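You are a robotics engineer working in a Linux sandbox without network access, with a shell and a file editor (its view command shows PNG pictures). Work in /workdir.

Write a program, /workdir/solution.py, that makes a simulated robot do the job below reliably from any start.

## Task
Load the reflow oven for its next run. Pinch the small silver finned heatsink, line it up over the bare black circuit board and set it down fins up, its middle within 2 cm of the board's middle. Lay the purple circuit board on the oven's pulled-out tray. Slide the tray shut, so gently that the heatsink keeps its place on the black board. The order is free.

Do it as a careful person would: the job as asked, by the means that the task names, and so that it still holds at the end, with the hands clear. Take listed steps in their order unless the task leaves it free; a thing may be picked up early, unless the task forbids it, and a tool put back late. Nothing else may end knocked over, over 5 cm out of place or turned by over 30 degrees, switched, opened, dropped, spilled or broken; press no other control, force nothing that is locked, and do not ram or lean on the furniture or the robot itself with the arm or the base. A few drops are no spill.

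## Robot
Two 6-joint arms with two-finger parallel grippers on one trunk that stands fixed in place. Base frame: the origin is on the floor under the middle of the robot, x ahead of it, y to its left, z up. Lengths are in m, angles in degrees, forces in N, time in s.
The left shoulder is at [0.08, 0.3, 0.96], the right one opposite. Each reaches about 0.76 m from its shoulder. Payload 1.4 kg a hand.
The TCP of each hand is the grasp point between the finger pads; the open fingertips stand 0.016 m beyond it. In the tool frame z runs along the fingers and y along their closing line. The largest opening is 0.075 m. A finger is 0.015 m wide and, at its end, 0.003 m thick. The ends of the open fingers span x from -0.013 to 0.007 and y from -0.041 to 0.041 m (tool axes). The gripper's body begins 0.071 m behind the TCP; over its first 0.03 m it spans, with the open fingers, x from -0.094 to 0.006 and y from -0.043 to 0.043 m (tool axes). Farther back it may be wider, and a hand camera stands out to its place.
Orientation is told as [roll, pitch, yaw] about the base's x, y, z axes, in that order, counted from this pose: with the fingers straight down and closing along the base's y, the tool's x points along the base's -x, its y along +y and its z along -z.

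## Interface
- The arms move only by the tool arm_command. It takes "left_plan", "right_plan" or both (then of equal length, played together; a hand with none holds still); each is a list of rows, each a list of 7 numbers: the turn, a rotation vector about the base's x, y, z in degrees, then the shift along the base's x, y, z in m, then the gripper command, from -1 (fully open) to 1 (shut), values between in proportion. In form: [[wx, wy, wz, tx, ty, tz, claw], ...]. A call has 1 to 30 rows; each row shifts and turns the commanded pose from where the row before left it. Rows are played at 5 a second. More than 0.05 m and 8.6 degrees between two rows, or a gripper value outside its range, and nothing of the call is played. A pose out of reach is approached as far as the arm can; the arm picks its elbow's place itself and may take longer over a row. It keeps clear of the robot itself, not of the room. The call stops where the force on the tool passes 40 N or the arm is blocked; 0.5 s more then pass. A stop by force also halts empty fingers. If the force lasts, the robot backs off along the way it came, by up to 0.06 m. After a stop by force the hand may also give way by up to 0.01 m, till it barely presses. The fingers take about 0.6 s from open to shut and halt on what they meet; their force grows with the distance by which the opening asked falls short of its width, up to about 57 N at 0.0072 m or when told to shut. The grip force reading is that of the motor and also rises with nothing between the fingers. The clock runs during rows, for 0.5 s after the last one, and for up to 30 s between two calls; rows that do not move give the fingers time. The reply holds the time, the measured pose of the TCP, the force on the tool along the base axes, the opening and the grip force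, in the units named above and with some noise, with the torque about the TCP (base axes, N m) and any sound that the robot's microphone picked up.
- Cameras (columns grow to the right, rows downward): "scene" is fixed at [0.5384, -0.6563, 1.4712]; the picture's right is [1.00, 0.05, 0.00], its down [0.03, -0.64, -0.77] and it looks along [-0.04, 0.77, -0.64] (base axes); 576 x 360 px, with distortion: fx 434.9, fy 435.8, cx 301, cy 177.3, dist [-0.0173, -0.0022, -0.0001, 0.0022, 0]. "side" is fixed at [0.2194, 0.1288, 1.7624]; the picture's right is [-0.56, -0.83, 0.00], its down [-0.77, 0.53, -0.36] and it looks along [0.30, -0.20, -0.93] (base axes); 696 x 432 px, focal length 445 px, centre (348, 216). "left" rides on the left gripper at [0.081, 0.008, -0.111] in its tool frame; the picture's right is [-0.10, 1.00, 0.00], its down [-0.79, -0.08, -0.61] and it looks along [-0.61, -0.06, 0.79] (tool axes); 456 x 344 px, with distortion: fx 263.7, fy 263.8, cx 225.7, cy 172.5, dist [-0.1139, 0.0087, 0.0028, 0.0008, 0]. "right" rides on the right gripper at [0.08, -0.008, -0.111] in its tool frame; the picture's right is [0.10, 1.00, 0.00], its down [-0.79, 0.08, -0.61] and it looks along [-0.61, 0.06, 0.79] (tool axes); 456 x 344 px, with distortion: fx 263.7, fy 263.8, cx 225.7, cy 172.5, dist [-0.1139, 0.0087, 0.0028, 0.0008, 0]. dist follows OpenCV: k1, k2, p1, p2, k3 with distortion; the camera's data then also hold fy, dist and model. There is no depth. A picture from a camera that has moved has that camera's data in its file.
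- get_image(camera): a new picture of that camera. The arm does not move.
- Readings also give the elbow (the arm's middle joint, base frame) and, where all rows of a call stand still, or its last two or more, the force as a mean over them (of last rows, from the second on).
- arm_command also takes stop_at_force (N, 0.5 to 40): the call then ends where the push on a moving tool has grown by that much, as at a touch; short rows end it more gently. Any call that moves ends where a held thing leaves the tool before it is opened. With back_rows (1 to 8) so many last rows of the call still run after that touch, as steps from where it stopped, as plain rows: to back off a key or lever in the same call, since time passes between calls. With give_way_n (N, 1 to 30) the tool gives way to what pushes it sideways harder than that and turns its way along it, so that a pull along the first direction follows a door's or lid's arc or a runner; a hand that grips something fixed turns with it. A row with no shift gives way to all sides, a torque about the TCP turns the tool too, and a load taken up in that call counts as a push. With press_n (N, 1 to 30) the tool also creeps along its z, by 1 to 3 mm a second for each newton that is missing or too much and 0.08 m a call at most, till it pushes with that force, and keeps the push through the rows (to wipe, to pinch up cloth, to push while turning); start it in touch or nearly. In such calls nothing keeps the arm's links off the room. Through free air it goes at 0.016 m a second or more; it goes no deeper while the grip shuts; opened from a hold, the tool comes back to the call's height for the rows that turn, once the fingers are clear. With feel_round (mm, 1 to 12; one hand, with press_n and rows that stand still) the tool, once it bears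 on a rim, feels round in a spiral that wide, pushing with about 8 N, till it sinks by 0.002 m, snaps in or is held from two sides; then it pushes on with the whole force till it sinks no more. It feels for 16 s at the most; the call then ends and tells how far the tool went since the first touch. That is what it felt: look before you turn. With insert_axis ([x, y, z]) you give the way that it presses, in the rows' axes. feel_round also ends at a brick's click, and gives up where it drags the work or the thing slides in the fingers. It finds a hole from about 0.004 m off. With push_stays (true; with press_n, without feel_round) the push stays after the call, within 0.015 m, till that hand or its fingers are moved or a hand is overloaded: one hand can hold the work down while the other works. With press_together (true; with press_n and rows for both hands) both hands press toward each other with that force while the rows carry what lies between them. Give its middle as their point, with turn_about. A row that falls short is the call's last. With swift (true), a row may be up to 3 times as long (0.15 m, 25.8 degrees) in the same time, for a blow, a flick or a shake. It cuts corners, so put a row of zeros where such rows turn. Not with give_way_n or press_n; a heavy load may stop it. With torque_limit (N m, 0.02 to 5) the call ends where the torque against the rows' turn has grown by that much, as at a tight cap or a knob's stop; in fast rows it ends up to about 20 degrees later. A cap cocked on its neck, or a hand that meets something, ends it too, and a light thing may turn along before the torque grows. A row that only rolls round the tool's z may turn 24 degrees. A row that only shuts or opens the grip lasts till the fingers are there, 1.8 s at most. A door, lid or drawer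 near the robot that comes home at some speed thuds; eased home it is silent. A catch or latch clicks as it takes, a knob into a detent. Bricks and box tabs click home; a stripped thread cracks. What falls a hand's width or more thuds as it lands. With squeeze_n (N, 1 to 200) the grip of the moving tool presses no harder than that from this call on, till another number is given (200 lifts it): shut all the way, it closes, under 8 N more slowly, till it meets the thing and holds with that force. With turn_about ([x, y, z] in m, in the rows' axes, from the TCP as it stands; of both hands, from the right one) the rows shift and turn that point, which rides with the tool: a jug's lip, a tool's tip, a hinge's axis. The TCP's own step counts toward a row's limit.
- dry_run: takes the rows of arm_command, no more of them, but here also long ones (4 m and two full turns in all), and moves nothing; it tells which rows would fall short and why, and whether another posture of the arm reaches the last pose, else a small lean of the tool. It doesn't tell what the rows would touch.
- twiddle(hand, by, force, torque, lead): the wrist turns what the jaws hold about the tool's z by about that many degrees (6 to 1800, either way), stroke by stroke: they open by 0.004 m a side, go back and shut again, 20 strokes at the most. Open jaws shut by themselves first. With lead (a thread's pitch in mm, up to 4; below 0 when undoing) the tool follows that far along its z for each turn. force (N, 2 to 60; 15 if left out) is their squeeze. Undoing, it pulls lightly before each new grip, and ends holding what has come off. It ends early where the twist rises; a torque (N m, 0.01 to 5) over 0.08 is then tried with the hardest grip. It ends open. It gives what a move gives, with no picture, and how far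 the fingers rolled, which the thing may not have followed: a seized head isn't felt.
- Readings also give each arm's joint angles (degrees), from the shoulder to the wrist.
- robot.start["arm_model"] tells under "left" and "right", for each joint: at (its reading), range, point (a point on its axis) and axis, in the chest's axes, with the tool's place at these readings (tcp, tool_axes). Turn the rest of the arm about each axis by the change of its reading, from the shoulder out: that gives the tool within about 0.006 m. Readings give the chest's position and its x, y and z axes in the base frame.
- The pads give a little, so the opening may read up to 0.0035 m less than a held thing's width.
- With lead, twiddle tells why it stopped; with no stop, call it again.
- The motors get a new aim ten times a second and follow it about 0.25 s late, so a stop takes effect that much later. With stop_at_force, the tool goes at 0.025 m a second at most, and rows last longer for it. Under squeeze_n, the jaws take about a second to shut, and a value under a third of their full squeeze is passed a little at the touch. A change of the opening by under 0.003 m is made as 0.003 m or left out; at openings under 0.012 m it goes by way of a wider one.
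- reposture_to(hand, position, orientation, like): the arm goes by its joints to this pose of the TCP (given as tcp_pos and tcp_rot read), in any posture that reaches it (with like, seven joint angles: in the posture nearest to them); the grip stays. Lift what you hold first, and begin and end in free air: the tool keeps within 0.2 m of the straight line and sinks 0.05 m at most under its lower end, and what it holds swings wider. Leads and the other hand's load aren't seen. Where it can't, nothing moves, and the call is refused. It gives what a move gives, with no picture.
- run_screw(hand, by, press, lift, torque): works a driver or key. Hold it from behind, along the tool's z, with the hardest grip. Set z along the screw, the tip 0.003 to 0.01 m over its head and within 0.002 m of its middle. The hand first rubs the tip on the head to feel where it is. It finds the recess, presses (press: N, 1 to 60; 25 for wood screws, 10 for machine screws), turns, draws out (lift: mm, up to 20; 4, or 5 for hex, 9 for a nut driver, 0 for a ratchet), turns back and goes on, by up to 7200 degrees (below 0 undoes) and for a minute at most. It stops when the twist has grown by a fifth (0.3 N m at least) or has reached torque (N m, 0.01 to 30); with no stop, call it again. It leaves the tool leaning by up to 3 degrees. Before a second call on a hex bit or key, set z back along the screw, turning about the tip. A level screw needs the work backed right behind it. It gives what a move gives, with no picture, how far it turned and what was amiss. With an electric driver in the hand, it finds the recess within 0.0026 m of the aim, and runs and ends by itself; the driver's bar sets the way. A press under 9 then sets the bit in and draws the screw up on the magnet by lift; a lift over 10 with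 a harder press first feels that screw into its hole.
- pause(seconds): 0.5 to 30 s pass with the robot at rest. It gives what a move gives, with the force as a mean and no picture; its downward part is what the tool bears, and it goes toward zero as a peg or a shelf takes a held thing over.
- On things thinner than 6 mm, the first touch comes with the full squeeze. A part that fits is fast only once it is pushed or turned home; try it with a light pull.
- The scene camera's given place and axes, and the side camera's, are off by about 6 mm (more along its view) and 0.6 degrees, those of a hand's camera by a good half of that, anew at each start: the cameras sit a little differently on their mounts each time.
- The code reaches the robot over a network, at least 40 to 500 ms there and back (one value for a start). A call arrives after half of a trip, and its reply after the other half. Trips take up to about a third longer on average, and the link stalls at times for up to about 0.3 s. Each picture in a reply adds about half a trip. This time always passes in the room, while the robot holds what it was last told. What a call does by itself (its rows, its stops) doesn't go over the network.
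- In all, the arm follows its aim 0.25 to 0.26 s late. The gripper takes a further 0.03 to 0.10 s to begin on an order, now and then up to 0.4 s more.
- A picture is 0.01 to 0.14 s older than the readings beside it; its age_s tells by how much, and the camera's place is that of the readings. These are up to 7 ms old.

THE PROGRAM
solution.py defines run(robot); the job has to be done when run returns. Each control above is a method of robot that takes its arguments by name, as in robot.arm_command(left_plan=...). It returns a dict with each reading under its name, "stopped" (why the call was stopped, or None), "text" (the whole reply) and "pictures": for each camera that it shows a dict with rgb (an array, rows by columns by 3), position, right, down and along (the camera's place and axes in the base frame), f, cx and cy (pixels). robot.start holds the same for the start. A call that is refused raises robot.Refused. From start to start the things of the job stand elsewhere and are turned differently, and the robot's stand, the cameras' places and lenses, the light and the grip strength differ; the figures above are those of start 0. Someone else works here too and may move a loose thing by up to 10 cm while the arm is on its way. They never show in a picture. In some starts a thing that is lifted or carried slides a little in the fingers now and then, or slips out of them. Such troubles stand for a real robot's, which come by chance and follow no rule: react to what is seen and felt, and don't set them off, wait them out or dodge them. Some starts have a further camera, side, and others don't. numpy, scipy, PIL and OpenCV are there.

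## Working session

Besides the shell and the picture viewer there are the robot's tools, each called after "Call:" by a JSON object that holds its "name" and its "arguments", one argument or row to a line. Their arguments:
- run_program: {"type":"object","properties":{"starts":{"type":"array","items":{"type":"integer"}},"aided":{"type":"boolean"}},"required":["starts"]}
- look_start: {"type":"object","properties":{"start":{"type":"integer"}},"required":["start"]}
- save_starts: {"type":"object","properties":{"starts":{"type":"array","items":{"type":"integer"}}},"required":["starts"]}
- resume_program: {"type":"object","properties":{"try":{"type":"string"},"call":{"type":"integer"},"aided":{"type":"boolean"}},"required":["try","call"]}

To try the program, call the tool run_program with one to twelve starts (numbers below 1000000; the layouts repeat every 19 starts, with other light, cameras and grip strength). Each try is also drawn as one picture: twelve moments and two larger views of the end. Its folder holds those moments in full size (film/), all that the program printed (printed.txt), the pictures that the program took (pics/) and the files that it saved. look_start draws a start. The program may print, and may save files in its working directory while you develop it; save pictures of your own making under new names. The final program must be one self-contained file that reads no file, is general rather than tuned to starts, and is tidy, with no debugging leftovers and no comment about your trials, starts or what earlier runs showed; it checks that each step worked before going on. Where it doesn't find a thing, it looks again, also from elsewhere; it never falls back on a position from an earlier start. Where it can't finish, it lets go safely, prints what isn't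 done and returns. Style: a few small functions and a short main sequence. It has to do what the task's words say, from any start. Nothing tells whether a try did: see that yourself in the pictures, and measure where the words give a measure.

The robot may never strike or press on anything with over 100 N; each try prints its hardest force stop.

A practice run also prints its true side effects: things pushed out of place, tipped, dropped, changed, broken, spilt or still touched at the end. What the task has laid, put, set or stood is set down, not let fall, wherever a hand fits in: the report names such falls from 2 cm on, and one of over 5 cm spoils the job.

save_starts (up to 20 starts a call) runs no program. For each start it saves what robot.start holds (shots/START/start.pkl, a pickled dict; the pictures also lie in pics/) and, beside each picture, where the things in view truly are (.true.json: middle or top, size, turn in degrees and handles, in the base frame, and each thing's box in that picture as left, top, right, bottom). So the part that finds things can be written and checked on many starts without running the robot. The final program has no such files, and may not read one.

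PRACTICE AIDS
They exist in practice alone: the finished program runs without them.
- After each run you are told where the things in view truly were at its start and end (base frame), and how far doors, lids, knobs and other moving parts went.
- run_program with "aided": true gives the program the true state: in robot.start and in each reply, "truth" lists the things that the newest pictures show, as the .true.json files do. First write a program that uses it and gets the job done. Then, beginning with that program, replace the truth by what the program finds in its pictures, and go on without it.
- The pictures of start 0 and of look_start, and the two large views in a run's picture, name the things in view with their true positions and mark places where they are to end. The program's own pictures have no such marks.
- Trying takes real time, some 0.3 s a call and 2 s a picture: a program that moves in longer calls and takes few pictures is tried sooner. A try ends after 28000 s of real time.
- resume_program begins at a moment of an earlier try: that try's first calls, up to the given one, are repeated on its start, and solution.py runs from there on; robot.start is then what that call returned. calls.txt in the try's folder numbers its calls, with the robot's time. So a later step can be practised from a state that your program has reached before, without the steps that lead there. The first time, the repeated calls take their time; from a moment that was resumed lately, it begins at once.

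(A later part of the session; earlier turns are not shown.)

```bash
cd /workdir/dev && cat p4_task.py
```

```text
# ---------------------------------------------------------------- finding things

BENCH_ZONE = (-0.2, 0.1), (-0.55, 0.55)


def top_mark(box, gap, step):
    low, high, tint = box
    return mark((low[0], high[0]), (low[1], high[1]), high[2], tint, gap, step)


def find_cell(robot):
    """Finds the oven with its pulled-out tray in a fixed camera; lifts the hands out of the way if need be."""
    marks = [top_mark(box, 0.008, 0.025) for box in (PANEL, TRAY, LANDMARKS[0], LANDMARKS[2])]
    pictures = robot.start["pictures"]
    for _ in range(3):
        views = [View(pictures[name], *camera_pose(pictures[name])) for name in FIXED_CAMERAS if name in pictures]
        origin, quality = search(views, marks, ((0.35, 0.8), (-0.35, 0.35)), 0, np.arange(-12, 13, 3.0), pitch=0.01)[0]
        if quality > 0.35:
            return Cell(robot, origin)
        rows = [[0, 0, 0, -0.005, 0, 0.02, -1]] * 4
        robot.arm_command(left_plan=rows, right_plan=rows)
        pictures = {name: robot.get_image(camera=name)["pictures"][name] for name in pictures}
    return None


def survey(cell):
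    """Parks the hands, notes how far the drawer has slid in, and returns the views of all cameras."""
    for hand in cell.hands:
        hand.park()
    near = [hand.look() for hand in cell.hands]
    views = cell.look() + [view for view in near if view.registered]
    marks = [mark((-0.158, -0.146), (-0.06, 0.06), 0.9, DARK, 0.004), top_mark(PANEL, 0.004, 0.02)]
    place, quality = search(views, marks, ((0, TRAVEL), (0, 0)), 0, np.array([0, 0.5]), LANDMARKS)[0]
    if quality > 0.3 and abs(place[0] - cell.slid) > 0.005:
        cell.slid = np.clip(place[0], 0, TRAVEL)
    return views


def sightings(cell, part, views):
    """Where on the tray or the bench the views seem to show the part, as (place, match), the best first."""
    (low, high), level = cell.tray(), TRAY_Z + (part.base.size[2] if part.base else 0)
    zones = [(np.c_[low + 0.012, high - 0.012], level)] + [(BENCH_ZONE, BENCH_Z)] * bool(part.grips)
    taken = [cell.purple] if part is not cell.purple and cell.purple.place is not None else []
    found = [(place, quality - 0.1 * part.missed(place)) for zone in zones
             for place, quality in search(views, part.marks, *zone, part.yaws, cell.fixtures())
             if all(other.distance(place[:3]) > 0.005 for other in taken)
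             and box_distance(place[None, :3] + [0, 0, 0.012], LANDMARKS[:3]) > 0]
    return sorted(found, key=lambda sighting: -sighting[1])


def locate(cell, part, views):
    """Notes the part's place if the views show it clearly; tells whether they do, and the likeliest places."""
    found = sightings(cell, part, views)
    clear = bool(found) and found[0][1] >= part.clear
    if clear:
        part.place = found[0][0]
    return clear, [place for place, _ in found[:2]]


def measure(hand, part, view, lead=None):
    """Measures the part from close by, near a lead or else near its known place; tells whether it is there."""
    near, play = (part.place, 0.003) if lead is None else (lead, 0.03)
    fixtures, (x, y, level, expected_yaw) = hand.cell.fixtures(), near
    zone = (x - 0.025, x + 0.025), (y - 0.025, y + 0.025)
    guesses = [near, search([view], part.marks, zone, level, part.yaws, fixtures)[0][0]]
    fits = [(*view.measure(part.details, guess, fixtures), guess[3]) for guess in guesses]
    middle, turn, quality, yaw = max(fits, key=lambda fit: fit[2])
    if quality < part.proof:
        hand.poor_views.append(view.eye)
        return False
    spot = hand.align(middle, turn, view.eye, np.array([x, y, level + part.details[0][0]]), play)
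    turned = (yaw + np.degrees(turn[2]) - expected_yaw + part.period / 2) % part.period - part.period / 2
    part.place = np.r_[spot, level, expected_yaw + turned]
    return True


def confirm(hand, part):
    """Measures the part from where the hand is; gives up the step if it is not there."""
    if not measure(hand, part, hand.look()):
        part.misses.append(part.place)
        raise Setback(f"the {part.name} is not where it seemed to be")


def in_sight(points):
    """Tool-frame points as the hand's camera sees them: tangents across, and away from the fingers."""
    local = (points - EYE) @ EYE_AXES
    return local[..., :2] / np.maximum(local[..., 2:], 1e-3)


def viewpoint(hand, points, near, weight=4, abeam=(0, 0, 0)):
    """A pose, not far from a given one, from which the hand's camera looks down on the points; and its cost.

    The line of sight is best square to the direction abeam.
    """
    target, held = points.mean(0), in_sight(np.vstack([hand.load, [0, 0, 0]]))

    def cost(free):
        poses = np.c_[free, np.zeros(len(free))]
        axes = tool_axes(poses)
        eyes = poses[:, :3] + axes @ EYE
        seen = in_sight((points - poses[:, None, :3]) @ axes)
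        lost = (((seen > held.min(0) - 0.04) & (seen < held.max(0) + 0.04)).all(-1)
                | (abs(seen - (0, 0.33)) > (0.7, 0.23)).any(-1)
                | hidden(points + 0 * eyes[:, None], eyes[:, None] - (0, 0, 0.01), hand.cell.fixtures()))
        span = np.linalg.norm(target - eyes, axis=1)
        depression = np.degrees(np.arcsin((eyes[:, 2] - target[2]) / span))
        tried = sum(np.exp(-((eyes - eye) ** 2).sum(1) / 0.05 ** 2) for eye in hand.poor_views)
        return (3 * risk(hand.gaps(poses, hand.opening), 0.009) + 4 * lost.mean(1) + 2 * tried
                + (((seen.mean(1) - (0, 0.3)) / (0.5, 0.3)) ** 2).sum(1) + (np.maximum(42 - depression, 0) / 15) ** 2
                + (15 * (span - 0.2)) ** 2 + 4 * ((target - eyes) @ abeam / span) ** 2 + weight * stride(poses - near)
                + 25 * (poses[:, 2] - TRAY_Z - 0.05).clip(0) * bool(len(hand.load)))

    low, high = np.r_[target + [-0.3, -0.3, 0.05], -110, 0], np.r_[target + [0.1, 0.3, 0.3], 110, 60]
    best, least = optimise(cost, low, high, 1200, 14, [near[:5] + [0, 0, 0.03, 0, -10]])
    return np.r_[best, 0], least


def bring(hand, pose):
    """Takes one hand to a pose, with the other out of its way."""
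    for other in hand.cell.hands:
        if other is not hand:
            other.park()
    hand.travel(pose)


def close_look(cell, part, place):
    """Looks at a place with the better placed hand; returns that hand and its view."""
    points = place[:3] + grid((-0.035, 0, 0.035), (-0.035, 0, 0.035), (0.01,))
    abeam = turn_z(part.grain, place[3])
    options = [(*viewpoint(hand, points, hand.pose, 0.5, abeam), hand) for hand in cell.hands]
    pose, _, hand = min(options, key=lambda option: option[1])
    bring(hand, pose)
    return hand, hand.look()


def find(cell, part, views):
    """Finds the part in the given views; looks from close by if they leave doubt, or if it may be on its base."""
    clear, leads = locate(cell, part, views)
    if clear and (part.base is None or part.place[2] < TRAY_Z):
        return
    leads = [part.place] * 2 * (part.place is not None) + leads
    spots = [(0, y, TRAY_Z, 0) for y in (-0.07, 0.07)]
    if part.grips:
        spots += [(x, y, BENCH_Z, 0) for x, y in grid((-0.13, -0.02), (-0.4, -0.24, 0.24, 0.4))]
        spots += [(-0.01, y, BENCH_Z, 0) for y in (-0.14, 0.14)]
    leads += sorted(np.array(spots), key=lambda spot: sum(np.linalg.norm(spot[:2] - lead[:2]) for lead in leads))
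    for count, lead in enumerate(leads):
        hand, view = close_look(cell, part, lead)
        hints = sightings(cell, part, [view])[:2]
        if any(measure(hand, part, view, place) for place in [lead] + [place for place, _ in hints]):
            return
        for place, quality in hints[:1]:
            fresh = all(np.linalg.norm(place[:3] - other[:3]) > 0.02 for other in leads[:count + 1])
            if fresh and quality > 0.6 * part.clear and len(leads) < 20:
                leads.insert(count + 1, place)
    raise Setback(f"the {part.name} is nowhere to be seen")


# ---------------------------------------------------------------- planning a transfer

def margin(cell, part, places, base):
    """How much room for error the places leave: to the middle of a base part, or else as a free spot on the tray."""
    if base is not None:
        return 0.02 - np.linalg.norm(places[..., :2] - base.place[:2], axis=-1) - 2 * (places[..., 2] < TRAY_Z)
    points, (low, high) = part.points(places, (9, 7, 1)), cell.tray()
    inside = np.minimum(points[..., :2] - low, high - points[..., :2]).min(-1)
    apart = [other.distance(points) for other in cell.parts if other is not part and other.place is not None]
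    return np.min([inside, *apart], 0).min(-1) - 2 * (places[..., 2] < TRAY_Z)


@dataclass
class Transfer:
    """How a hand takes a part and sets it down, on a base part or else on a free spot of the tray.

    The settings are, for the pick: skew to the grip's heading, pinch offset, pitch, slant of the approach;
    and for setting down: x and y from the goal's middle, the hand's yaw, added pitch, roll, slant of the retreat.
    """
    hand: Hand
    part: Part
    grip: Grip
    base: Part
    settings: np.ndarray = None
    cost: float = np.inf

    def landing(self, places, offset, yaw, pitch, roll, slant):
        """The pose in which the hand holds the part at its place, and the pose above from which it gets there."""
        poses = np.stack(np.broadcast_arrays(0.0, 0.0, 0.0, wrap(yaw), pitch, roll), -1)
        axes, back = tool_axes(poses), turn_z([-1, 0, 0], places[..., 3] + self.grip.heading)
        pinch = places[..., :3] + turn_z(self.grip.point, places[..., 3]) + back * offset[..., None]
        poses[..., :2] = (pinch - axes @ PINCH)[..., :2]
        poses[..., 2] = places[..., 2] + self.grip.height - (axes[..., 2, :] @ fingertips(0).T).min(-1)
        above = poses.copy()
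        above[..., :3] += 0.04 * (back * slant[..., None] + [0, 0, 1])
        return poses, above

    def pick_poses(self, settings):
        skew, offset, pitch, slant = settings.T[:4]
        place = self.part.place
        return self.landing(place, offset, place[3] + self.grip.heading + skew, pitch, 0, slant)

    def places(self, settings):
        middle = self.base.place[:3] + [0, 0, self.base.size[2]] if self.base else np.array([0, 0, TRAY_Z])
        x, y, yaw = settings.T[4:7]
        return np.stack(np.broadcast_arrays(middle[0] + x, middle[1] + y, middle[2], yaw - self.grip.heading), -1)

    def put_poses(self, settings):
        _, offset, pitch, _, _, _, yaw, nod, roll, slant = settings.T
        return self.landing(self.places(settings), offset, yaw, pitch + nod, roll, slant)

    def gaps(self, poses, opening):
        skip = [self.part]
        return np.concatenate([self.hand.gaps(pose, opening, skip, True) for pose in poses], -1)

    def pick_cost(self, settings):
        skew, offset, pitch, slant = settings.T[:4]
        return (risk(self.gaps(self.pick_poses(settings), self.grip.opening)) + 0.3 * (skew / 15) ** 2
                + 0.15 * (offset / self.grip.play) ** 4 + 0.2 * (pitch / 50) ** 2 + 0.05 * slant)

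    def put_cost(self, settings):
        places, (nod, roll, slant) = self.places(settings), settings.T[7:]
        room = margin(self.hand.cell, self.part, places, self.base)
        poses = self.put_poses(settings)
        cost = risk(self.gaps(poses, self.grip.release)) + risk(room[:, None] - 0.009)
        if self.base:       # best square to the base
            cost += 0.1 * np.sin(np.radians(2 * (places[:, 3] - self.base.place[3]))) ** 2
        return cost + 0.4 * (nod / 10) ** 2 + 0.4 * (roll / 6) ** 2 + 0.05 * slant

    def plan(self):
        """Chooses all settings, or with the part in hand those for setting it down."""
        x, y = (0.01, 0.01) if self.base else (0.065, 0.115)
        low = np.array([-15, 0, 0, 0, -x, -y, -130, -10, -6, 0])
        high = np.array([15, 1.5 * self.grip.play, 58, 1, x, y, 130, 10, 6, 1])
        if len(self.hand.load):
            low[:4] = high[:4] = self.settings[:4]

            def cost(settings):
                return self.put_cost(settings) + 2 * stride(self.put_poses(settings)[1] - self.hand.pose)
            self.settings, _ = optimise(cost, low, high, 600, 10, [self.settings])
        else:
            self.settings, self.cost = optimise(lambda s: self.pick_cost(s) + self.put_cost(s), low, high, 600, 16)
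        return self

    def can_pick(self, room=0):
        return self.gaps(self.pick_poses(self.settings), self.grip.opening).min() > room

    def can_put(self):
        room = margin(self.hand.cell, self.part, self.places(self.settings), self.base)
        return room > 0.006 and self.gaps(self.put_poses(self.settings), self.grip.release).min() > 0


class Tug(Transfer):
    """A scant pinch at the very end of a grip, good only for drawing the part into the open."""

    def plan(self):
        def cost(settings):
            poses = self.pick_poses(settings)
            return (risk(self.gaps([*poses, poses[0] + self.shift], self.grip.opening))
                    + 0.3 * ((settings / [15, reach, 60, 2]) ** 2).sum(1))

        reach, self.shift = self.grip.play + 0.012, way_out(self.hand.cell, self.part)
        self.settings, self.cost = optimise(cost, [-25, -reach, -30, -1], [25, reach, 55, 1], 400, 12)
        return self

    def can_put(self):
        return True


def way_out(cell, part):
    """The shift that takes the part into the open without leaving the bench or the tray that it lies on."""
    shifts = np.pad(turn_z([0.045, 0, 0], np.arange(0, 360, 15)), ((0, 0), (0, 3)))
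    places = part.place + np.linspace(0, 1, 4)[:, None] * shifts[:, None, :4]
    if part.place[2] >= TRAY_Z:
        room = margin(cell, part, places, None)
        return shifts[(risk(room, 0.03) + risk(room)).argmin()]
    points = part.points(places, (5, 5, 1)).reshape(len(shifts), -1, 3) + [0, 0, 0.02]
    return shifts[(risk(cell.distance(points, [part]), 0.02) + risk(points[..., 0] + 0.19)).argmin()]


def choose_transfer(cell, part):
    """The safest transfer to where the part belongs; failing that, one to a place from which it can get there."""
    hands = [hand for hand in cell.hands if hand.side * part.place[1] > -0.16]
    narrow = [replace(grip, opening=grip.width + 0.018) for grip in part.grips] + part.spare_grips
    ways = [(Transfer, part.grips, goal, 0.003) for goal in dict.fromkeys([part.base, None])]
    for kind, grips, goal, room in ways + [(Tug, narrow, None, 0)]:
        options = [kind(hand, part, grip, goal).plan() for hand in hands for grip in grips]
        options = [option for option in options if option.can_pick(room) and option.can_put()]
        if options:
            return min(options, key=lambda option: option.cost)
    part.misses.append(part.place)
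    raise Setback(f"no hand can get at the {part.name}")


# ---------------------------------------------------------------- the steps of the job

DOWN, UP, INWARD, OUTWARD = (0, 0, -1), (0, 0, 1), (1, 0, 0), (-1, 0, 0)


def approach(cell, part):
    """Brings open fingers over the part, checked from close by, and returns the transfer to be made."""
    unconfirmed = None
    for _ in range(4):
        transfer, planned = choose_transfer(cell, part), part.place
        hand = transfer.hand
        bring(hand, viewpoint(hand, part.points(planned), transfer.pick_poses(transfer.settings)[1])[0])
        confirm(hand, part)
        if stride(part.place - planned) > 0.03 or not transfer.can_pick():
            continue
        seen = part.place
        hand.set_opening(transfer.grip.opening)
        hand.travel(transfer.pick_poses(transfer.settings)[1])
        if measure(hand, part, hand.look()):
            if stride(part.place - seen) < 0.025:
                return transfer
        elif unconfirmed is not None and stride(seen - unconfirmed) < 0.015:
            return transfer     # it lay still in between: the view from here is merely too flat
        unconfirmed = seen
        hand.set_opening(MAX_OPENING)
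    raise Setback(f"the {part.name} does not stay where it was seen")


def lower(hand, pose, above, depth):
    """Lowers the hand from above to a pose, and up to depth beyond it unless it touches; returns what is left."""
    hand.reach(above)
    hand.move(0.6 * (pose - above), 0.05)
    strain = hand.creep(pose + shifted(0, 0, 0.005), DOWN, 0.018)
    if strain < 0.006:
        strain = hand.creep(pose - shifted(0, 0, depth), DOWN, 0.006)
    if strain > 0.004:
        hand.move(shifted(0, 0, strain), 0.05)
    return hand.tcp[2] - pose[2]


def rise(hand, height):
    hand.creep(hand.pose + shifted(0, 0, height), UP, 0.04, 0.008, 0.03)


def lift(hand, part):
    """Lifts the held part a little, draws it out from under whatever overhangs it, and lifts it clear."""
    rise(hand, 0.008)
    shifts = grid(*[np.linspace(-0.05, 0.05, 21)] * 2, *[[0]] * 4)
    poses = hand.pose + shifts[:, None] + np.linspace(0, shifted(0, 0, 0.036), 4)
    cost = risk(hand.gaps(poses, hand.opening, [part])).sum(1) + (stride(shifts) / 0.02) ** 2
    part.place = part.place + shifts[cost.argmin(), :4]
    for pose in poses[cost.argmin(), [0, 2, 3]]:
        hand.reach(pose, 0.004)


def pinch(transfer):
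    hand, part, grip = transfer.hand, transfer.part, transfer.grip
    if lower(hand, *transfer.pick_poses(transfer.settings), 0.001) > 0.006:
        raise Setback(f"the fingers did not get down beside the {part.name}")
    hand.set_opening(0, squeeze_n=30)
    if abs(hand.opening - grip.width) > 0.005:
        raise Setback(f"the fingers closed to {hand.opening:.3f} m, not on the {part.name}")


def draw_out(tug):
    hand, part = tug.hand, tug.part
    rise(hand, 0.002)
    hand.creep(hand.pose + tug.shift, tug.shift[:3] / stride(tug.shift), 0.025, step=0.008, speed=0.02, leeway=0.003)
    part.place = part.place + tug.shift[:4]


def pick(transfer):
    hand, part = transfer.hand, transfer.part
    square = transfer.pick_poses(transfer.settings * np.r_[0, np.ones(9)])[0]
    hand.load = (part.points(part.place, (4, 3, 2)) - square[:3]) @ tool_axes(square)
    lift(hand, part)
    check_hold(transfer)


def check_hold(transfer):
    if transfer.hand.opening < transfer.grip.width - 0.006:
        transfer.hand.load = NO_LOAD
        raise Setback(f"the {transfer.part.name} slipped out of the fingers")


def set_down(transfer, pose, above):
    """Lowers the part from above till it bears, lets go and withdraws the way it came."""
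    hand = transfer.hand
    if lower(hand, pose, above, 0.015) > 0.02:
        raise Setback(f"the {transfer.part.name} met something on its way down")
    check_hold(transfer)
    hand.load = NO_LOAD
    hand.set_opening(transfer.grip.release)
    rise(hand, 0.008)
    hand.reach(hand.pose + 0.8 * (above - pose), 0.005)
    hand.set_opening(MAX_OPENING)


def carry(cell, transfer, pose):
    """Carries the part to a pose and takes bearings from the black board; tells whether it was measured."""
    hand = transfer.hand
    hand.travel(pose, [transfer.part], 0.07)
    check_hold(transfer)
    if measure(hand, cell.black, hand.look()):
        return True
    locate(cell, cell.black, cell.look())
    return False


def put(cell, transfer):
    """Carries the part to the tray, lines it up and sets it down."""
    hand, part, black = transfer.hand, transfer.part, cell.black
    for _ in range(3):
        for _ in range(2 if transfer.base else 0):
            above = transfer.put_poses(transfer.settings)[1]
            if carry(cell, transfer, viewpoint(hand, black.points(black.place), above)[0]):
                break
        if not transfer.plan().can_put():
            raise Setback(f"there is no room to set the {part.name} down")
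        planned = black.place
        carry(cell, transfer, transfer.put_poses(transfer.settings)[1])
        if np.linalg.norm(black.place[:2] - planned[:2]) < 0.01:
            set_down(transfer, *transfer.put_poses(transfer.settings))
            part.place = transfer.places(transfer.settings)
            return
    raise Setback(f"the place for the {part.name} keeps changing")


def recover(cell, transfer):
    """Puts back whatever is still held, opens the fingers and lifts the hands clear."""
    if transfer and len(transfer.hand.load):
        try:
            check_hold(transfer)
            pose, above = transfer.pick_poses(transfer.settings)
            transfer.hand.travel(above, [transfer.part], 0.07)
            set_down(transfer, pose, above)
        except Setback as setback:
            print(f"While putting it back: {setback}.")
    for hand in cell.hands:
        if len(hand.load):
            hand.creep(hand.pose - shifted(0, 0, 0.15), DOWN, 0.018)
            hand.load = NO_LOAD
        if hand.claw > -1:
            hand.set_opening(min(hand.opening + 0.02, MAX_OPENING))
            rise(hand, 0.035)
            hand.set_opening(MAX_OPENING)


def misplaced(cell, room):
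    """Looks at everything afresh; returns the parts that do not lie where they belong with this much room."""
    views = survey(cell)
    find(cell, cell.purple, views)
    find(cell, cell.heatsink, views)
    covered = cell.black.place is not None and margin(cell, cell.heatsink, cell.heatsink.place, cell.black) > -0.04
    (locate if covered else find)(cell, cell.black, views)
    return [part for part in (cell.purple, cell.heatsink) if margin(cell, part, part.place, part.base) < room]


def load_tray(cell):
    """Moves one part after the other till both are seen in place; returns those that are not."""
    transfer, parts = None, [cell.purple, cell.heatsink]
    for room in [0.005] * 8 + [0.002] * 6:
        try:
            recover(cell, transfer)
            parts = misplaced(cell, room)
            if not parts:
                break
            transfer = approach(cell, min(parts, key=lambda part: len(part.misses) // 2))
            pinch(transfer)
            if isinstance(transfer, Tug):
                draw_out(transfer)
            else:
                pick(transfer)
                put(cell, transfer)
        except Setback as setback:
            print(f"Looking again: {setback}.")
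    with suppress(Setback):
        recover(cell, transfer)
    return parts


def push_tray(cell):
    """Pushes the panel slowly with closed fingers, and eases it home till it goes no farther."""
    hand, start = cell.hands[0], cell.slid

    def push_poses(settings, slid):
        y, z, yaw, pitch = settings.T
        poses = np.stack(np.broadcast_arrays(PANEL[0][0] + slid, y, z, yaw, pitch, 0), -1)
        poses[..., :3] -= tool_axes(poses) @ [-0.003, 0, 0.019]
        return poses

    def cost(settings):
        total = (((settings - [0.1, 0.945, -10, 80]) / [0.05, 0.02, 30, 10]) ** 2).sum(1)
        for cell.slid in (TRAVEL, start):
            total += risk(hand.gaps(push_poses(settings, cell.slid), 0, cell.parts, True))
        return total

    settings, _ = optimise(cost, (0.085, 0.92, -40, 50), (0.14, 0.95, 20, 85), 300, 8)
    bring(hand, push_poses(settings, start - 0.04))
    hand.look()
    hand.set_opening(0, squeeze_n=10)
    hand.reach(push_poses(settings, start - 0.02))
    hand.creep(push_poses(settings, TRAVEL - 0.017), INWARD, 0.04, step=0.01, speed=0.025, leeway=0.02)
    hand.creep(push_poses(settings, TRAVEL + 0.06), INWARD, 0.005, step=0.003, speed=0.003, leeway=0.02)
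    cell.slid = TRAVEL
    hand.creep(hand.pose - shifted(0.05, 0, 0), OUTWARD, 0.15, step=0.015, speed=0.03)


def shut_tray(cell):
    """Shuts the tray and checks that it is home; tells whether it is."""
    for part in cell.parts:
        part.place = None
    for _ in range(4):
        try:
            push_tray(cell)
            survey(cell)
            if cell.slid > TRAVEL - 0.005:
                return True
        except Setback as setback:
            print(f"Trying again: {setback}.")
            with suppress(Setback):
                cell.hands[0].move(shifted(-0.04, 0, 0), 0.05)
                survey(cell)
    return False


def run(robot):
    cell = find_cell(robot)
    if cell is None:
        print("Nothing is done: the oven with its pulled-out tray was not found.")
        return
    undone = [f"the {part.name} is not in place" for part in load_tray(cell)]
    if undone or not shut_tray(cell):
        undone.append("the tray is not shut")
    for hand in cell.hands:
        with suppress(Setback):
            hand.park()
    print(f"Not done: {'; '.join(undone)}." if undone else "Done: the tray is loaded and shut.")
```

```bash
cd /workdir/dev && cat p2_vision.py
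```

```text
# ---------------------------------------------------------------- pictures

def sample(image, pixels, outside=0.0):
    flat = pixels.reshape(-1, pixels.shape[-2], 2).astype(np.float32)
    values = cv2.remap(image, flat, None, cv2.INTER_LINEAR, borderValue=outside)
    return values.reshape(pixels.shape[:-1] + image.shape[2:])


def hidden(points, eye, boxes):
    """Which points are hidden from the eye by one of the boxes."""
    sight = eye - points + 1e-9
    blocked = np.zeros(points.shape[:-1], bool)
    for low, high, *_ in boxes:
        a, b = (np.add(low, 4e-4) - points) / sight, (np.add(high, -4e-4) - points) / sight
        enter, leave = np.minimum(a, b).max(-1), np.maximum(a, b).min(-1)
        blocked |= (enter < leave) & (leave > 0) & (enter < 1)
    return blocked


def outline(boxes, eye):
    """Visible points on the boxes' silhouettes, with the edge's direction, the inward direction and the tint."""
    rows = []
    for low, high, tint in boxes:
        corners, facing = np.array([low, high]), np.array([eye < low, eye > high])
        for a, i, j in itertools.product(range(3), (0, 1), (0, 1)):
            b, c = (a + 1) % 3, (a + 2) % 3
            if facing[i, b] != facing[j, c]:
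                away = np.hypot(corners[i, b] - eye[b], corners[j, c] - eye[c])
                first, last = np.arctan2([low[a] + 0.005 - eye[a], high[a] - 0.005 - eye[a]], away)
                order, inward = np.argsort([a, b, c]), np.array([0, 1 - 2 * i, 1 - 2 * j])
                for t in eye[a] + away * np.tan(np.arange(first, last, 0.014)):
                    rows.append([*np.array([t, corners[i, b], corners[j, c]])[order], *np.eye(3)[a], *inward[order], *tint])
    rows = np.array(rows)
    return np.split(rows[~hidden(rows[:, :3], eye, boxes + KEEP_OUT)], [3, 6, 9], 1)


class View:
    """A picture with its camera's place and axes in the cell frame."""

    def __init__(self, picture, eye, axes):
        rgb = np.sqrt(picture["rgb"].astype(np.float32) / 255)
        grain = rgb[..., 0] - cv2.GaussianBlur(rgb[..., 0], (0, 0), 1.5)
        self.image = np.dstack([cv2.GaussianBlur(rgb, (0, 0), 0.7), cv2.GaussianBlur(abs(grain), (0, 0), 1.5)])
        self.free = np.ones(rgb.shape[:2], np.float32)
        self.focal = np.array([picture["f"], picture.get("fy", picture["f"])])
        self.centre = np.array([picture["cx"], picture["cy"]])
        self.lens = picture.get("dist", np.zeros(5))
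        self.eye, self.axes, self.registered = eye, axes, True

    def project(self, points):
        local = (points - self.eye) @ self.axes
        x, y = np.moveaxis(local[..., :2] / np.maximum(local[..., 2:], 1e-3), -1, 0)
        k1, k2, p1, p2 = self.lens[:4]
        r2 = np.minimum(x * x + y * y, 2.5)
        gain = 1 + r2 * (k1 + r2 * k2)
        bent = [x * gain + 2 * p1 * x * y + p2 * (r2 + 2 * x * x), y * gain + p1 * (r2 + 2 * y * y) + 2 * p2 * x * y]
        return np.stack(bent, -1) * self.focal + self.centre

    def cover(self, points, radius):
        """Leaves the convex hull of the points, widened by the radius, out of all measurements."""
        depth = (points - self.eye) @ self.axes[:, 2]
        if depth.min() > 0.01:
            filled = points[:, None, None] + np.linspace(0, 1, 4)[:, None] * (points - points[:, None])[:, :, None]
            hull = cv2.convexHull(self.project(filled.reshape(-1, 3)).clip(-2000, 2000).astype(np.int32))
            cv2.fillConvexPoly(self.free, hull, 0)
            cv2.polylines(self.free, [hull], True, 0, int(2 * radius * self.focal[0] / depth.mean()) + 2)

    def rectify(self, points, blockers):
        """The picture's channels at a grid of points; not a number where they cannot be seen."""
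        pixels = self.project(points)
        shade = hidden(points[::4, ::4], self.eye, blockers).astype(np.float32)
        unseen = (sample(self.free, pixels) < 0.99) | (cv2.resize(shade, points.shape[1::-1]) > 0)
        return np.where(unseen[..., None], np.float32("nan"), sample(self.image, pixels))

    def sharpness(self, points):
        """How finely a level surface is pictured at these points; about 1 for the fixed cameras."""
        distance = np.linalg.norm(points - self.eye, axis=-1)
        return np.float32((self.focal[0] / distance / 450) ** 2 * abs(self.eye[2] - points[..., 2]) / distance)

    def moved(self, error, pivot):
        """This view with its camera shifted, and turned about the pivot, by the error."""
        view, turn = copy.copy(self), Rotation.from_rotvec(error[3:]).as_matrix()
        view.eye, view.axes = pivot + error[:3] + turn @ (self.eye - pivot), turn @ self.axes
        return view

    def edge_table(self, boxes, pivot, reach):
        """Scans across the boxes' outline, up to reach pixels to either side.

        Returns how each outline point moves across with the camera's error, how exact it is, and for each
        step of its scan the nearest edge: where that lies, how clear it is, and whether the spot is in view.
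        """
        points, along, inward, tints = outline(boxes, self.eye)
        near = ((abs(self.project(points) - self.centre) < self.centre + reach).all(1)
                & ((points - self.eye) @ self.axes[:, 2] > 0.03))
        points, along, inward, tints = points[near], along[near], inward[near], tints[near]
        pixels = self.project(points)
        tangent = self.project(points + 0.001 * along) - pixels
        tangent /= np.linalg.norm(tangent, axis=1, keepdims=True) + 1e-9
        normal = tangent[:, ::-1] * [1, -1]
        normal *= np.sign(((self.project(points + 0.001 * inward) - pixels) * normal).sum(1, keepdims=True))
        slope = np.stack([((self.moved(1e-4 * step, pivot).project(points) - pixels) * normal).sum(1) / 1e-4
                          for step in np.eye(6)], 1)
        noise = np.hypot(0.8, 0.0012 * self.focal[0] / np.linalg.norm(points - self.eye, axis=1))

        steps = np.arange(-reach, reach + 0.1, 0.5)
        lines = pixels[:, None] + steps[:, None] * normal[:, None]
        profile = np.mean([sample(self.image, lines + k * tangent[:, None]) for k in (-2, 0, 2)], 0)
        rise = np.roll(profile, -2, 1) - np.roll(profile, 2, 1)
        clear = np.maximum((rise * tints[:, None]).sum(-1), 0.3 * np.linalg.norm(rise[..., :3], axis=-1))
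        visible = (ndimage.minimum_filter1d(sample(self.free, lines), 7, 1, mode="constant") > 0.99)
        peaks = visible & (clear > 0.02) & (clear == ndimage.maximum_filter1d(clear, 7, 1))
        _, (rows, nearest) = ndimage.distance_transform_edt(~peaks, (1e4, 1), return_indices=True)
        clarity = np.tanh(clear[rows, nearest] / 0.06) * peaks.any(1, keepdims=True)
        return slope, noise, np.stack([steps[nearest], clarity * visible, visible])

    def register(self, boxes, pivot, doubt):
        """Fits the boxes' outline to the picture's edges from many first guesses of the camera's error.

        Returns the corrected view, the error (a shift, and a turn about the pivot) and its covariance;
        if the edges do not fit, the view is left as it is and marked as not registered.
        """
        prior, error = np.linalg.inv(doubt), np.zeros(6)
        for reach, spread, scales in ((70, 1.5, (12, 8, 5, 3, 2, 1.5, 1)), (16, 0.3, (3, 2, 1.5, 1, 1)), (6, 0, (1, 1))):
            slope, noise, table = self.moved(error, pivot).edge_table(boxes, pivot, reach)
            tries = error + spread * RANDOM.multivariate_normal(np.zeros(6), doubt, 400 if spread else 1)
            tries[0] = error
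            for scale in scales:
                across = (tries - error) @ slope.T
                edge, clarity, visible = table[:, range(len(slope)), (2 * (across + reach) + 0.5).clip(0, 4 * reach).astype(int)]
                match = clarity / (1 + ((edge - across) / (scale * noise)) ** 2) ** 2
                merit = 0.3 * (match - 0.2 * visible).sum(1) - 0.5 * (tries @ prior * tries).sum(1)
                weight = 0.3 * match / (scale * noise ** 2)
                certainty = np.einsum("tn,ni,nj->tij", weight, slope, slope, optimize=True) + prior
                pull = (weight * (edge - across)) @ slope - tries @ prior
                tries = tries + np.linalg.solve(certainty, pull[..., None])[..., 0]
            best = merit.argmax()
            error = tries[best]
        self.fit = int(match[best].sum()), int(visible[best].sum()), error @ prior @ error
        self.registered = match[best].sum() > max(10, 0.25 * visible[best].sum())
        if not self.registered:
            return self, np.zeros(6), doubt
        return self.moved(error, pivot), error, np.linalg.inv(certainty[best])

    def measure(self, marks, place, blockers):
        """Fits fine marks near a place, in distance and tilt too.

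        Returns where their middle seems to be, the rotation vector from the place's pose to theirs, and the match.
        """
        middle = place[:3] + [0, 0, marks[0][0]]
        pairs = np.hstack([np.dstack([[inner, outer], np.full((2, len(inner)), z - marks[0][0])])
                           for z, _, inner, outer in marks])
        pairs, tints = turn_z(pairs, place[3]), np.vstack([[tint] * len(inner) for _, tint, inner, _ in marks])
        visible = ((sample(self.free, self.project(middle + pairs)) > 0.99)
                   & ~hidden(middle + pairs, self.eye, blockers)).all(0)
        if visible.mean() < 0.45:
            return middle, np.zeros(3), 0.0
        pairs, tints = pairs[:, visible], tints[visible]
        sight = (middle - self.eye) / np.linalg.norm(middle - self.eye)
        across = np.cross(sight, (0, 0, 1)) / np.hypot(*sight[:2])
        slides = np.array([across, np.cross(across, sight), sight])

        def match(fits, enough):
            turns = Rotation.from_rotvec(fits[:, 3:]).as_matrix().transpose(0, 2, 1)
            points = (middle + fits[:, :3] @ slides)[:, None, None] + pairs @ turns[:, None]
            colours = sample(self.image, self.project(points))
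            return np.tanh(((colours[:, 0] - colours[:, 1]) * tints).sum(-1) / enough).mean(1)

        def cost(fits):
            plausible = 3 * (fits[:, 3:5] ** 2).sum(1) + 20 * fits[:, 2] ** 2
            return plausible - match(fits, 0.08)

        play = np.array([0.014, 0.011, 0.018, 0.01, 0.01, 0.1])
        fit, _ = optimise(cost, -play, play, 5000, 5, [np.zeros(6)])
        play = np.array([0.002, 0.002, 0.008, 0.07, 0.07, 0.05])
        fit, _ = optimise(lambda fits: cost(fits) - match(fits, 0.25), fit - play, fit + play, 600, 10, [fit])
        return middle + fit[:3] @ slides, fit[3:], match(fit[None], 0.04)[0]


def mark(x, y, z, tint, gap=0.003, step=0.008):
    """A level rectangle that stands out in its tint, as pairs of points just inside and outside its border."""
    inner, outer = [], []
    for axis, (span, other) in enumerate(((x, y), (y, x))):
        count = max(1, round((other[1] - other[0]) / step))
        inset = min(gap, (span[1] - span[0]) / 2)
        for t, (edge, sign) in itertools.product(np.arange(0.5, count) / count, zip(span, (1, -1))):
            along = other[0] + t * (other[1] - other[0])
            inner.append(np.roll([edge + sign * inset, along], axis))
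            outer.append(np.roll([edge - sign * gap, along], axis))
    return z, tint, np.array(inner), np.array(outer)


def search(views, marks, zone, level, yaws, blockers=(), pitch=0.005):
    """The places in the zone where the marks match the views, each with its quality (0 to 1), best first."""
    size = max(np.linalg.norm(outer, axis=1).max() for *_, outer in marks) + 0.015
    cell_size = pitch / 4
    corner = np.array([zone[0][0], zone[1][0]]) - size
    plane = np.stack(np.meshgrid(*[np.arange(low - size, high + size, cell_size) for low, high in zone]), -1)
    groups = []
    for z in sorted({m[0] for m in marks}):
        points = np.dstack([plane, np.full(plane.shape[:2], level + z)])
        plans = [view.rectify(points, blockers) for view in views]
        for tint in sorted({m[1] for m in marks if m[0] == z}):
            pairs = np.stack([np.vstack([m[k] for m in marks if m[:2] == (z, tint)]) for k in (2, 3)])
            groups.append((pairs, [plan @ np.float32(tint) for plan in plans]))

    def match(spots, yaw, thin=1):
        at = ((spots - corner) / cell_size).astype(np.float32)[:, None]
        c, s = np.cos(np.radians(yaw))[..., None], np.sin(np.radians(yaw))[..., None]
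        weights = [view.sharpness(np.c_[spots, np.full(len(spots), level)])[:, None] for view in views]
        evidence, seen, count = 0, 0, 0
        for pairs, layers in groups:
            inner, outer = (at + np.float32(np.stack([c * x - s * y, s * x + c * y], -1) / cell_size)
                            for x, y in pairs[:, ::thin].transpose(0, 2, 1))
            total, heard = 0, 1e-9
            for layer, weight in zip(layers, weights):
                contrast = np.tanh((sample(layer, inner, np.nan) - sample(layer, outer, np.nan)) / 0.08)
                visible = np.isfinite(contrast)
                total = total + weight * np.where(visible, np.maximum(contrast, 0.6 * contrast), 0)
                heard = heard + weight * visible
            evidence, seen = evidence + (total / heard).sum(1), seen + (heard > 1e-6).sum(1)
            count += inner.shape[1]
        return evidence / np.maximum(seen, 0.8 * count)

    spots = grid(*[np.arange(low, high + 1e-6, pitch) for low, high in zone])
    coarse = np.array([match(spots, np.array(yaw), 3) for yaw in yaws])
    found, play = [], np.array([1.5 * pitch, 1.5 * pitch, abs(yaws[1] - yaws[0])])
    for _ in range(8):
        k, i = np.unravel_index(coarse.argmax(), coarse.shape)
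        seed = np.r_[spots[i], yaws[k]]
        (x, y, yaw), cost = optimise(lambda p: -match(p[:, :2], p[:, 2]), seed - play, seed + play, 200, 5, [seed])
        found.append((np.array([x, y, level, wrap(yaw)]), -cost))
        coarse[np.ix_(abs(wrap(yaws - yaws[k])) < 40, np.linalg.norm(spots - spots[i], axis=1) < 0.02)] = -1
    return sorted(found, key=lambda candidate: -candidate[1])


# ---------------------------------------------------------------- the parts

@dataclass
class Grip:
    """A way to pinch a part, in the part's frame."""
    point: tuple        # where the pads close
    heading: float      # the hand's yaw
    width: float
    opening: float      # of the fingers on their way in
    height: float       # of the fingertips over the part's foot
    play: float         # how far the pinch may move toward the hand

    @property
    def release(self):
        return self.width + 0.02


@dataclass(eq=False)
class Part:
    name: str
    size: tuple
    marks: list         # to find it by
    details: list       # to measure it by from nearby
    grips: list
    clear: float        # a match of its marks that nothing else comes up to
    proof: float        # the same for its details
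    period: float = 360
    grain: tuple = (0, 0, 0)                        # the direction in which its details follow closely
    spare_grips: list = field(default_factory=list)     # only to draw it along
    place: np.ndarray = None
    base: "Part" = None                             # what it belongs on, if not the bare tray
    misses: list = field(default_factory=list)      # places where it seemed to be, but could not be got

    @property
    def yaws(self):
        return np.arange(0, self.period, 12.0)

    def missed(self, place):
        return sum(np.linalg.norm(place[:2] - miss[:2]) < 0.025 for miss in self.misses)

    def points(self, places, counts=(3, 3, 2)):
        """A grid of points through the part's box, for each place."""
        spans = [np.linspace(-s / 2, s / 2, n) for s, n in zip(self.size[:2], counts)]
        local = grid(*spans, np.linspace(0, self.size[2], counts[2]))
        return places[..., None, :3] + turn_z(local, places[..., 3:])

    def distance(self, points):
        length, width, height = self.size
        box = (-length / 2, -width / 2, 0), (length / 2, width / 2, height)
        return box_distance(turn_z(points - self.place[:3], -self.place[3]), [box])


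def disc(x, y, z, tint, gap, count):
    """A round spot of 2.8 mm radius, given as a mark is."""
    ring = turn_z([1, 0, 0], np.arange(count) * 360 / count)[:, :2]
    return z, tint, (x, y) + (0.0028 - gap) * ring, (x, y) + (0.0028 + gap) * ring


def make_heatsink():
    top, fins = 0.022, np.linspace(-0.02425, 0.02425, 10)
    flanks, ends = grid(fins, np.linspace(-0.016, 0.016, 4)), grid(fins, (-0.0188, 0.0188))
    details = [(top, WHITE, flanks, flanks + (step, 0)) for step in (-0.0022, 0.0022)]
    outermost = grid(fins[[0, -1]], np.linspace(-0.016, 0.016, 16))
    details += [(top, WHITE, ends, ends * (1, 1.13))] * 2 + [(top, WHITE, outermost, outermost * (11 / 9, 1))]
    grips = [Grip((0, 0, 0), heading, 0.04, 0.064, 0.007, 0.012) for heading in (0, 180)]
    grips += [Grip((0, 0, 0), heading, 0.05, 0.072, 0.007, 0.008) for heading in (90, 270)]
    marks = [mark((-0.025, 0.025), (-0.02, 0.02), top, FINNED, 0.0035, 0.004)]
    return Part("heatsink", (0.05, 0.04, top), marks, details, grips, 0.62, 0.68, 180, (1, 0, 0))


def make_boards():
    top, corners = BOARD_THICKNESS, grid((-0.04, 0.04), (-0.025, 0.025))
    pads = [disc(x, y, top, GOLD, 0.0022, 4) for x, y in corners]
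    fine_pads = [disc(x, y, top, YELLOW, 0.0011, 12) for x, y in corners]
    rows = [((-0.0135, 0.0135), y) for y in ((0.012, 0.018), (-0.018, -0.012))]
    black = Part("black board", (0.09, 0.06, top),
                 pads + [mark(*row, top, GOLD, 0.0025) for row in rows] +
                 [mark((-0.045, 0.045), (-0.03, 0.03), top, DARK, 0.002, 0.01),
                  mark((-0.032, 0.017), (-0.028, -0.02), top, GOLD, 0.002, 0.012)],
                 fine_pads + [mark(*row, top, YELLOW, 0.0012, 0.004) for row in rows], [], 0.38, 0.68)
    block = (-0.032, 0.017), (0.0175, 0.0275), 0.0135, GREEN
    purple = Part("purple board", (0.09, 0.06, 0.014),
                  pads + [mark((-0.045, 0.045), (-0.03, 0.03), top, PURPLE, 0.0025), mark(*block, 0.004, 0.005),
                          mark((-0.031, 0.017), (-0.027, -0.017), top, GOLD, 0.002, 0.012)] +
                  [disc(x, 0.008, 0.013, WHITE, 0.0022, 4) for x in (0.022, 0.033)],
                  fine_pads + [disc(0.032, -0.018, top, YELLOW, 0.0011, 8), mark(*block, 0.0012, 0.007),
                               mark((-0.045, 0.045), (-0.03, 0.03), top, PURPLE, 0.002, 0.008)],
                  [Grip((-0.006, 0.0225, 0), heading, 0.01, 0.032, 0.004, 0.012) for heading in (0, 180)] +
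                  [Grip((-0.038, -0.0025, 0), heading, 0.008, 0.032, 0.003, 0.004) for heading in (90, 270)], 0.4, 0.6)
    purple.spare_grips = [Grip((0.033, 0.008, 0), heading, 0.008, 0.028, 0.004, -0.01) for heading in (0, 180)]
    return black, purple
```

```bash
cd /workdir/dev && cat p9_debug.py pre_under.py tp.py sumry.py ed.py; ls /workdir; ls /workdir/tries 2>/dev/null | tail -30
```

```text
# ---------------------------------------------------------------- development only
import pickle, time, traceback
np.set_printoptions(suppress=True, linewidth=200, precision=3)
LOG, NOTES, T = [], [], {}
def note(*a):
    NOTES.append(f"[{len(LOG)}] " + " ".join(str(x) for x in a))
def mm(v): return np.round(np.asarray(v) * 1000).astype(int)
def ps(p): return f"{mm(p[:3])}{np.round(p[3:]).astype(int)}"
class Spy:
    def __init__(s, robot):
        s.robot, s.start, s.Refused = robot, dict(robot.start), robot.Refused
        if HIDE_SIDE: s.start["pictures"] = {k: v for k, v in s.start["pictures"].items() if k != "side"}
        LOG.append(("start", {}, dict(s.start))); s.truth(s.start)
    def truth(s, r):
        for t in r.get("truth", []) or []: T[t["name"]] = t
    def __getattr__(s, n):
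        def call(**kw):
            r = getattr(s.robot, n)(**kw); LOG.append((n, kw, dict(r))); s.truth(r)
            if r.get("stopped"): note("STOPPED", r["stopped"])
            for k in r:
                if "out of reach" in k or "sound" in k or "heard" in k: note("!!", k, r[k])
            return r
        return call
VIEWS = []
def wrapfn(obj, name, after):
    f = getattr(obj, name) if not isinstance(obj, dict) else obj[name]
    def g(*a, **k):
        r = f(*a, **k); after(r, *a, **k); return r
    obj.__setitem__(name, g) if isinstance(obj, dict) else setattr(obj, name, g)
G = globals()
def _reg(r, v, boxes, pivot, doubt):
    VIEWS[-1] = r[0]
    note("  reg", v.registered, v.fit[0], "/", v.fit[1], f"chi{v.fit[2]:.0f}", mm(r[1][:3]), np.degrees(r[1][3:]).round(1), "sd", (np.sqrt(np.diag(r[2]))[:3] * 1000).round(1))
wrapfn(View, "register", _reg)
def _mask(r, cell, view, owner=None):
    view.call = len(LOG) - 1; VIEWS.append(view); view.slid = cell.slid
wrapfn(Cell, "mask_arms", _mask)
SEARCHES = []
def tru(name):
    tn = {"heatsink": "heatsink", "black board": "bare bus board", "purple board": "lighting board"}.get(name)
    if tn in T and "reflow oven tray" in T0:
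        return "true " + ps(np.r_[np.array(T[tn]["centre"]) - np.array(T0["reflow oven tray"]["top"]) * [1, 1, 0], T[tn]["yaw"]])
    return ""
def _search(r, views, marks, zone, level, *a, **k):
    name = next((p.name for p in CELL[0].parts if p.marks is marks), "?") if CELL else "cell"
    second = next((q for p, q in r if np.linalg.norm(p[:2] - r[0][0][:2]) > 0.025), 0); r = r[0]
    SEARCHES.append((name, [getattr(v, "call", -1) for v in views], zone, level, r))
    if (len(views) > 1 or zone[0][1] - zone[0][0] > 0.1) and (r[1] > 0.3 or name == "black board"):
        note("  search", name[:5], len(views), "views", ps(r[0]), f"q{r[1]:.2f} next{second:.2f}", tru(name))
wrapfn(G, "search", _search)
FITS = []
wrapfn(View, "measure", lambda r, v, *a: FITS.append(r))
def _measure(r, hand, part, view, lead=None):
    if not r:
        note("  measure", part.name[:5], r, f"q{max(f[2] for f in FITS[-2:]):.2f}", ps(part.place if lead is None else lead), tru(part.name)); return
    m, t, q = max(FITS[-2:], key=lambda f: f[2]); d = np.linalg.norm(m - view.eye)
    note("  measure", part.name[:5], r, f"q{q:.2f} dep{np.degrees(np.arcsin((view.eye[2] - m[2]) / d)):.0f} d{d * 100:.0f} moved", mm(np.r_[part.place[:2], part.place[2] + part.details[0][0]] - m), np.degrees(t[:2]).round(1), ps(part.place), tru(part.name))
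wrapfn(G, "measure", _measure)
_print = print
def print(*a):
    _print(*a); note("PRINT", *a)
CELL, T0 = [], {}
wrapfn(G, "find_cell", lambda r, robot: (CELL.append(r), T0.update(T)))
wrapfn(G, "choose_transfer", lambda t, *a: note("plan", t.hand.name, t.part.name, "TUG" if isinstance(t, Tug) else "base" if t.base else "free", "head", t.grip.heading, t.settings, f"cost {t.cost:.2f}", "gaps", mm(t.gaps(t.pick_poses(t.settings), t.grip.opening).min()), mm(t.shift[:2] if isinstance(t, Tug) else t.gaps(t.put_poses(t.settings), t.grip.release).min())))
wrapfn(G, "draw_out", lambda r, t: note("drawn", ps(t.part.place), tru(t.part.name)))
GAPS = []
wrapfn(Hand, "glide", lambda r, h, s, e, skip, speed: GAPS.append(h.gaps(h.pose, h.opening, skip)[:-1].min()))
wrapfn(Hand, "travel", lambda r, h, goal, *a, **k: (note("travel", h.name, ps(goal), "off", ps(h.pose - goal), "least", mm(min(GAPS))), GAPS.clear()))
wrapfn(G, "lift", lambda r, h, part: note("lift", ps(h.pose), ps(part.place), tru(part.name)))
wrapfn(Hand, "creep", lambda r, h, goal, way, *a, **k: note("creep", h.name, way, "off", ps(h.pose - goal), "wound", mm(r)))
wrapfn(G, "lower", lambda r, h, pose, above, depth: note("lower", h.name, ps(pose), "off", ps(h.pose - pose)))
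wrapfn(Hand, "set_opening", lambda r, h, o, **k: note("opening", h.name, mm(o), "->", mm(h.opening)))
HIDE_SIDE = False
_run = run
def run(robot):
    t0 = time.process_time()
    try:
        _run(Spy(robot))
    except Exception:
        note(traceback.format_exc()); print(traceback.format_exc()[-400:])
    note("END", *[n[:5] + " " + tru(n) for n in ("heatsink", "black board", "purple board")])
    print("calls", len(LOG), "cpu", round(time.process_time() - t0))
    open("notes.txt", "w").write("\n".join(NOTES) + "\n")
    pickle.dump(dict(log=LOG, searches=SEARCHES, origin=(CELL[0].origin, CELL[0].turn) if CELL else None,
                     views={v.call: (v.eye, v.axes, np.packbits(v.free > 0.5), v.slid, v.registered) for v in VIEWS}), open("log.pkl", "wb"))

_load_tray = load_tray
def load_tray(cell):
    misplaced(cell, 0.005)
    part = min((cell.purple, cell.heatsink), key=lambda p: abs(p.place[1]) + 0.3 * (p.place[0] < -0.08))
    hand = cell.hands[int(part.place[1] < 0)]
    bring(hand, viewpoint(hand, part.points(part.place), hand.pose, 0.5)[0]); confirm(hand, part)
    old = part.place; ex = abs(part.points(old)[:, 1]).max() - 0.15
    for e in np.arange(0.02, 0.07, 0.004):
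        delta = shifted(0, -hand.side * (ex - e), 0); part.place = old + delta[:4]
        tugs = [Tug(hand, part, replace(g, opening=g.width + 0.018), None).plan() for g in part.grips]
        tugs = [t for t in tugs if t.can_pick(0.003)]
        if tugs: break
    t = min(tugs, key=lambda t: t.cost); part.place = old; t.shift = delta
    hand.set_opening(t.grip.opening); hand.travel(t.pick_poses(t.settings)[1]); hand.look()
    pinch(t); draw_out(t); recover(cell, None); hand.look(); part.place = old
    note("PRELUDE DONE", part.name, ps(old), "wanted", ps(old + delta[:4]), tru(part.name))
    return _load_tray(cell)
import lib, sys, time
from sol import *
from multiprocessing import Pool
np.set_printoptions(suppress=True,linewidth=200,precision=3)
class R: pass
def mm(v): return np.round(np.asarray(v)*1000).astype(int)
def mkcell(s):
    d,th=lib.load(s); t=np.array(th['reflow oven tray']['top'])*[1,1,0]
    r=R(); r.start=d; c=Cell(r,np.r_[t,0])
    for p,n,z in zip(c.parts,('heatsink','bare bus board','lighting board'),(BENCH_Z,TRAY_Z,BENCH_Z)):
        p.place=np.r_[(np.array(th[n]['centre'])-t)[:2],z,th[n]['yaw']]
    return c
def vp(h,pts,near):
    p,c=viewpoint(h,pts,near); ax=tool_axes(p); e=p[:3]+ax@EYE; t=pts.mean(0); d=np.linalg.norm(t-e)
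    return f"z{p[2]*1e3:.0f} dep{np.degrees(np.arcsin((e[2]-t[2])/d)):.0f} d{d*100:.0f} hid{hidden(pts,e,h.cell.fixtures()).mean():.1f} g{mm(h.gaps(p,h.opening).min())} c{c:.1f}"
def one(s):
    c=mkcell(s); out=[]
    for p in (c.purple,c.heatsink):
        try:
            t=choose_transfer(c,p); S=t.settings; h=t.hand
            a=vp(h,p.points(p.place),t.pick_poses(S)[1])
            sq=t.pick_poses(S*np.r_[0,np.ones(9)])[0]; h.load=(p.points(p.place)-sq[:3])@tool_axes(sq); h.opening=t.grip.width
            b=vp(h,c.black.points(c.black.place),t.put_poses(S)[1]); h.load=NO_LOAD; h.opening=.075
            out.append(f"{s} {p.name[:4]} {h.name[0]} {'base' if t.base else 'free'} h{t.grip.heading} off{S[1]*1e3:.0f} pit{S[2]:.0f} {mm(S[4:6])} yaw{S[6]:.0f} cost{t.cost:.1f} {mm(t.gaps(t.pick_poses(S),t.grip.opening).min())} {mm(t.gaps(t.put_poses(S),t.grip.release).min())} | {a} | {b}")
            p.place=t.places(S)
        except Setback as e: out.append(f'{s} {e}')
    return "\n".join(out)
if __name__=='__main__':
    with Pool(2) as P: print("\n".join(P.map(one,list(map(int,sys.argv[1:])) or range(19))))
import sys,glob,re,pickle,numpy as np
for d in sorted(glob.glob(f'/workdir/runs/{sys.argv[1]}_*')):
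    N=open(d+'/notes.txt').read(); L=pickle.load(open(d+'/log.pkl','rb'))
    end=[l for l in N.split('\n') if ' END ' in l][0]
    v=[np.array(a.split()+[b],float) for a,b in re.findall(r'true \[(.*?)\]\[(.*?)\]',end)]
    s=d.split('/')[-1]+(' side' if 'side' in L['log'][0][2]['pictures'] else ' ----')
    if len(v)==3:
        h,b,p=v; c,sn=np.cos(np.radians(p[3])),np.sin(np.radians(p[3])); ex=45*abs(c)+30*abs(sn); ey=45*abs(sn)+30*abs(c)
        s+=f" heat off {np.linalg.norm(h[:2]-b[:2]):.0f} z{h[2]:.0f} purp margin {min(102-abs(p[0]-200)-ex,150-abs(p[1])-ey):.0f} z{p[2]:.0f}"
    F=max(np.linalg.norm(r.get(k+'_contact_force',[0])) for _,_,r in L['log'] for k in('left','right'))
    s+=f" Fmax {F:.0f} unreg {N.count('reg False')} least {min(map(int,re.findall(r'least (-?\d+)',N)))} measF {len(re.findall('measure ..... False',N))}"
    s+=' '+' '.join(re.sub(r' (!!|PRINT)','',l)[:70] for l in N.split('\n') if re.search(r'!!|STOPPED|PRINT (?!calls|Done)',l))
    print(s)
def sub(fn,a,b,new):
    s=open(fn).read(); i=s.index(a); j=s.index(b,i) if b else len(s); open(fn,'w').write(s[:i]+new+s[j:])
def rep(fn,a,b):
    s=open(fn).read(); assert a in s,a; open(fn,'w').write(s.replace(a,b))
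dev
dev_bak1
pics
runs
shots
solution.py
start0
view
```

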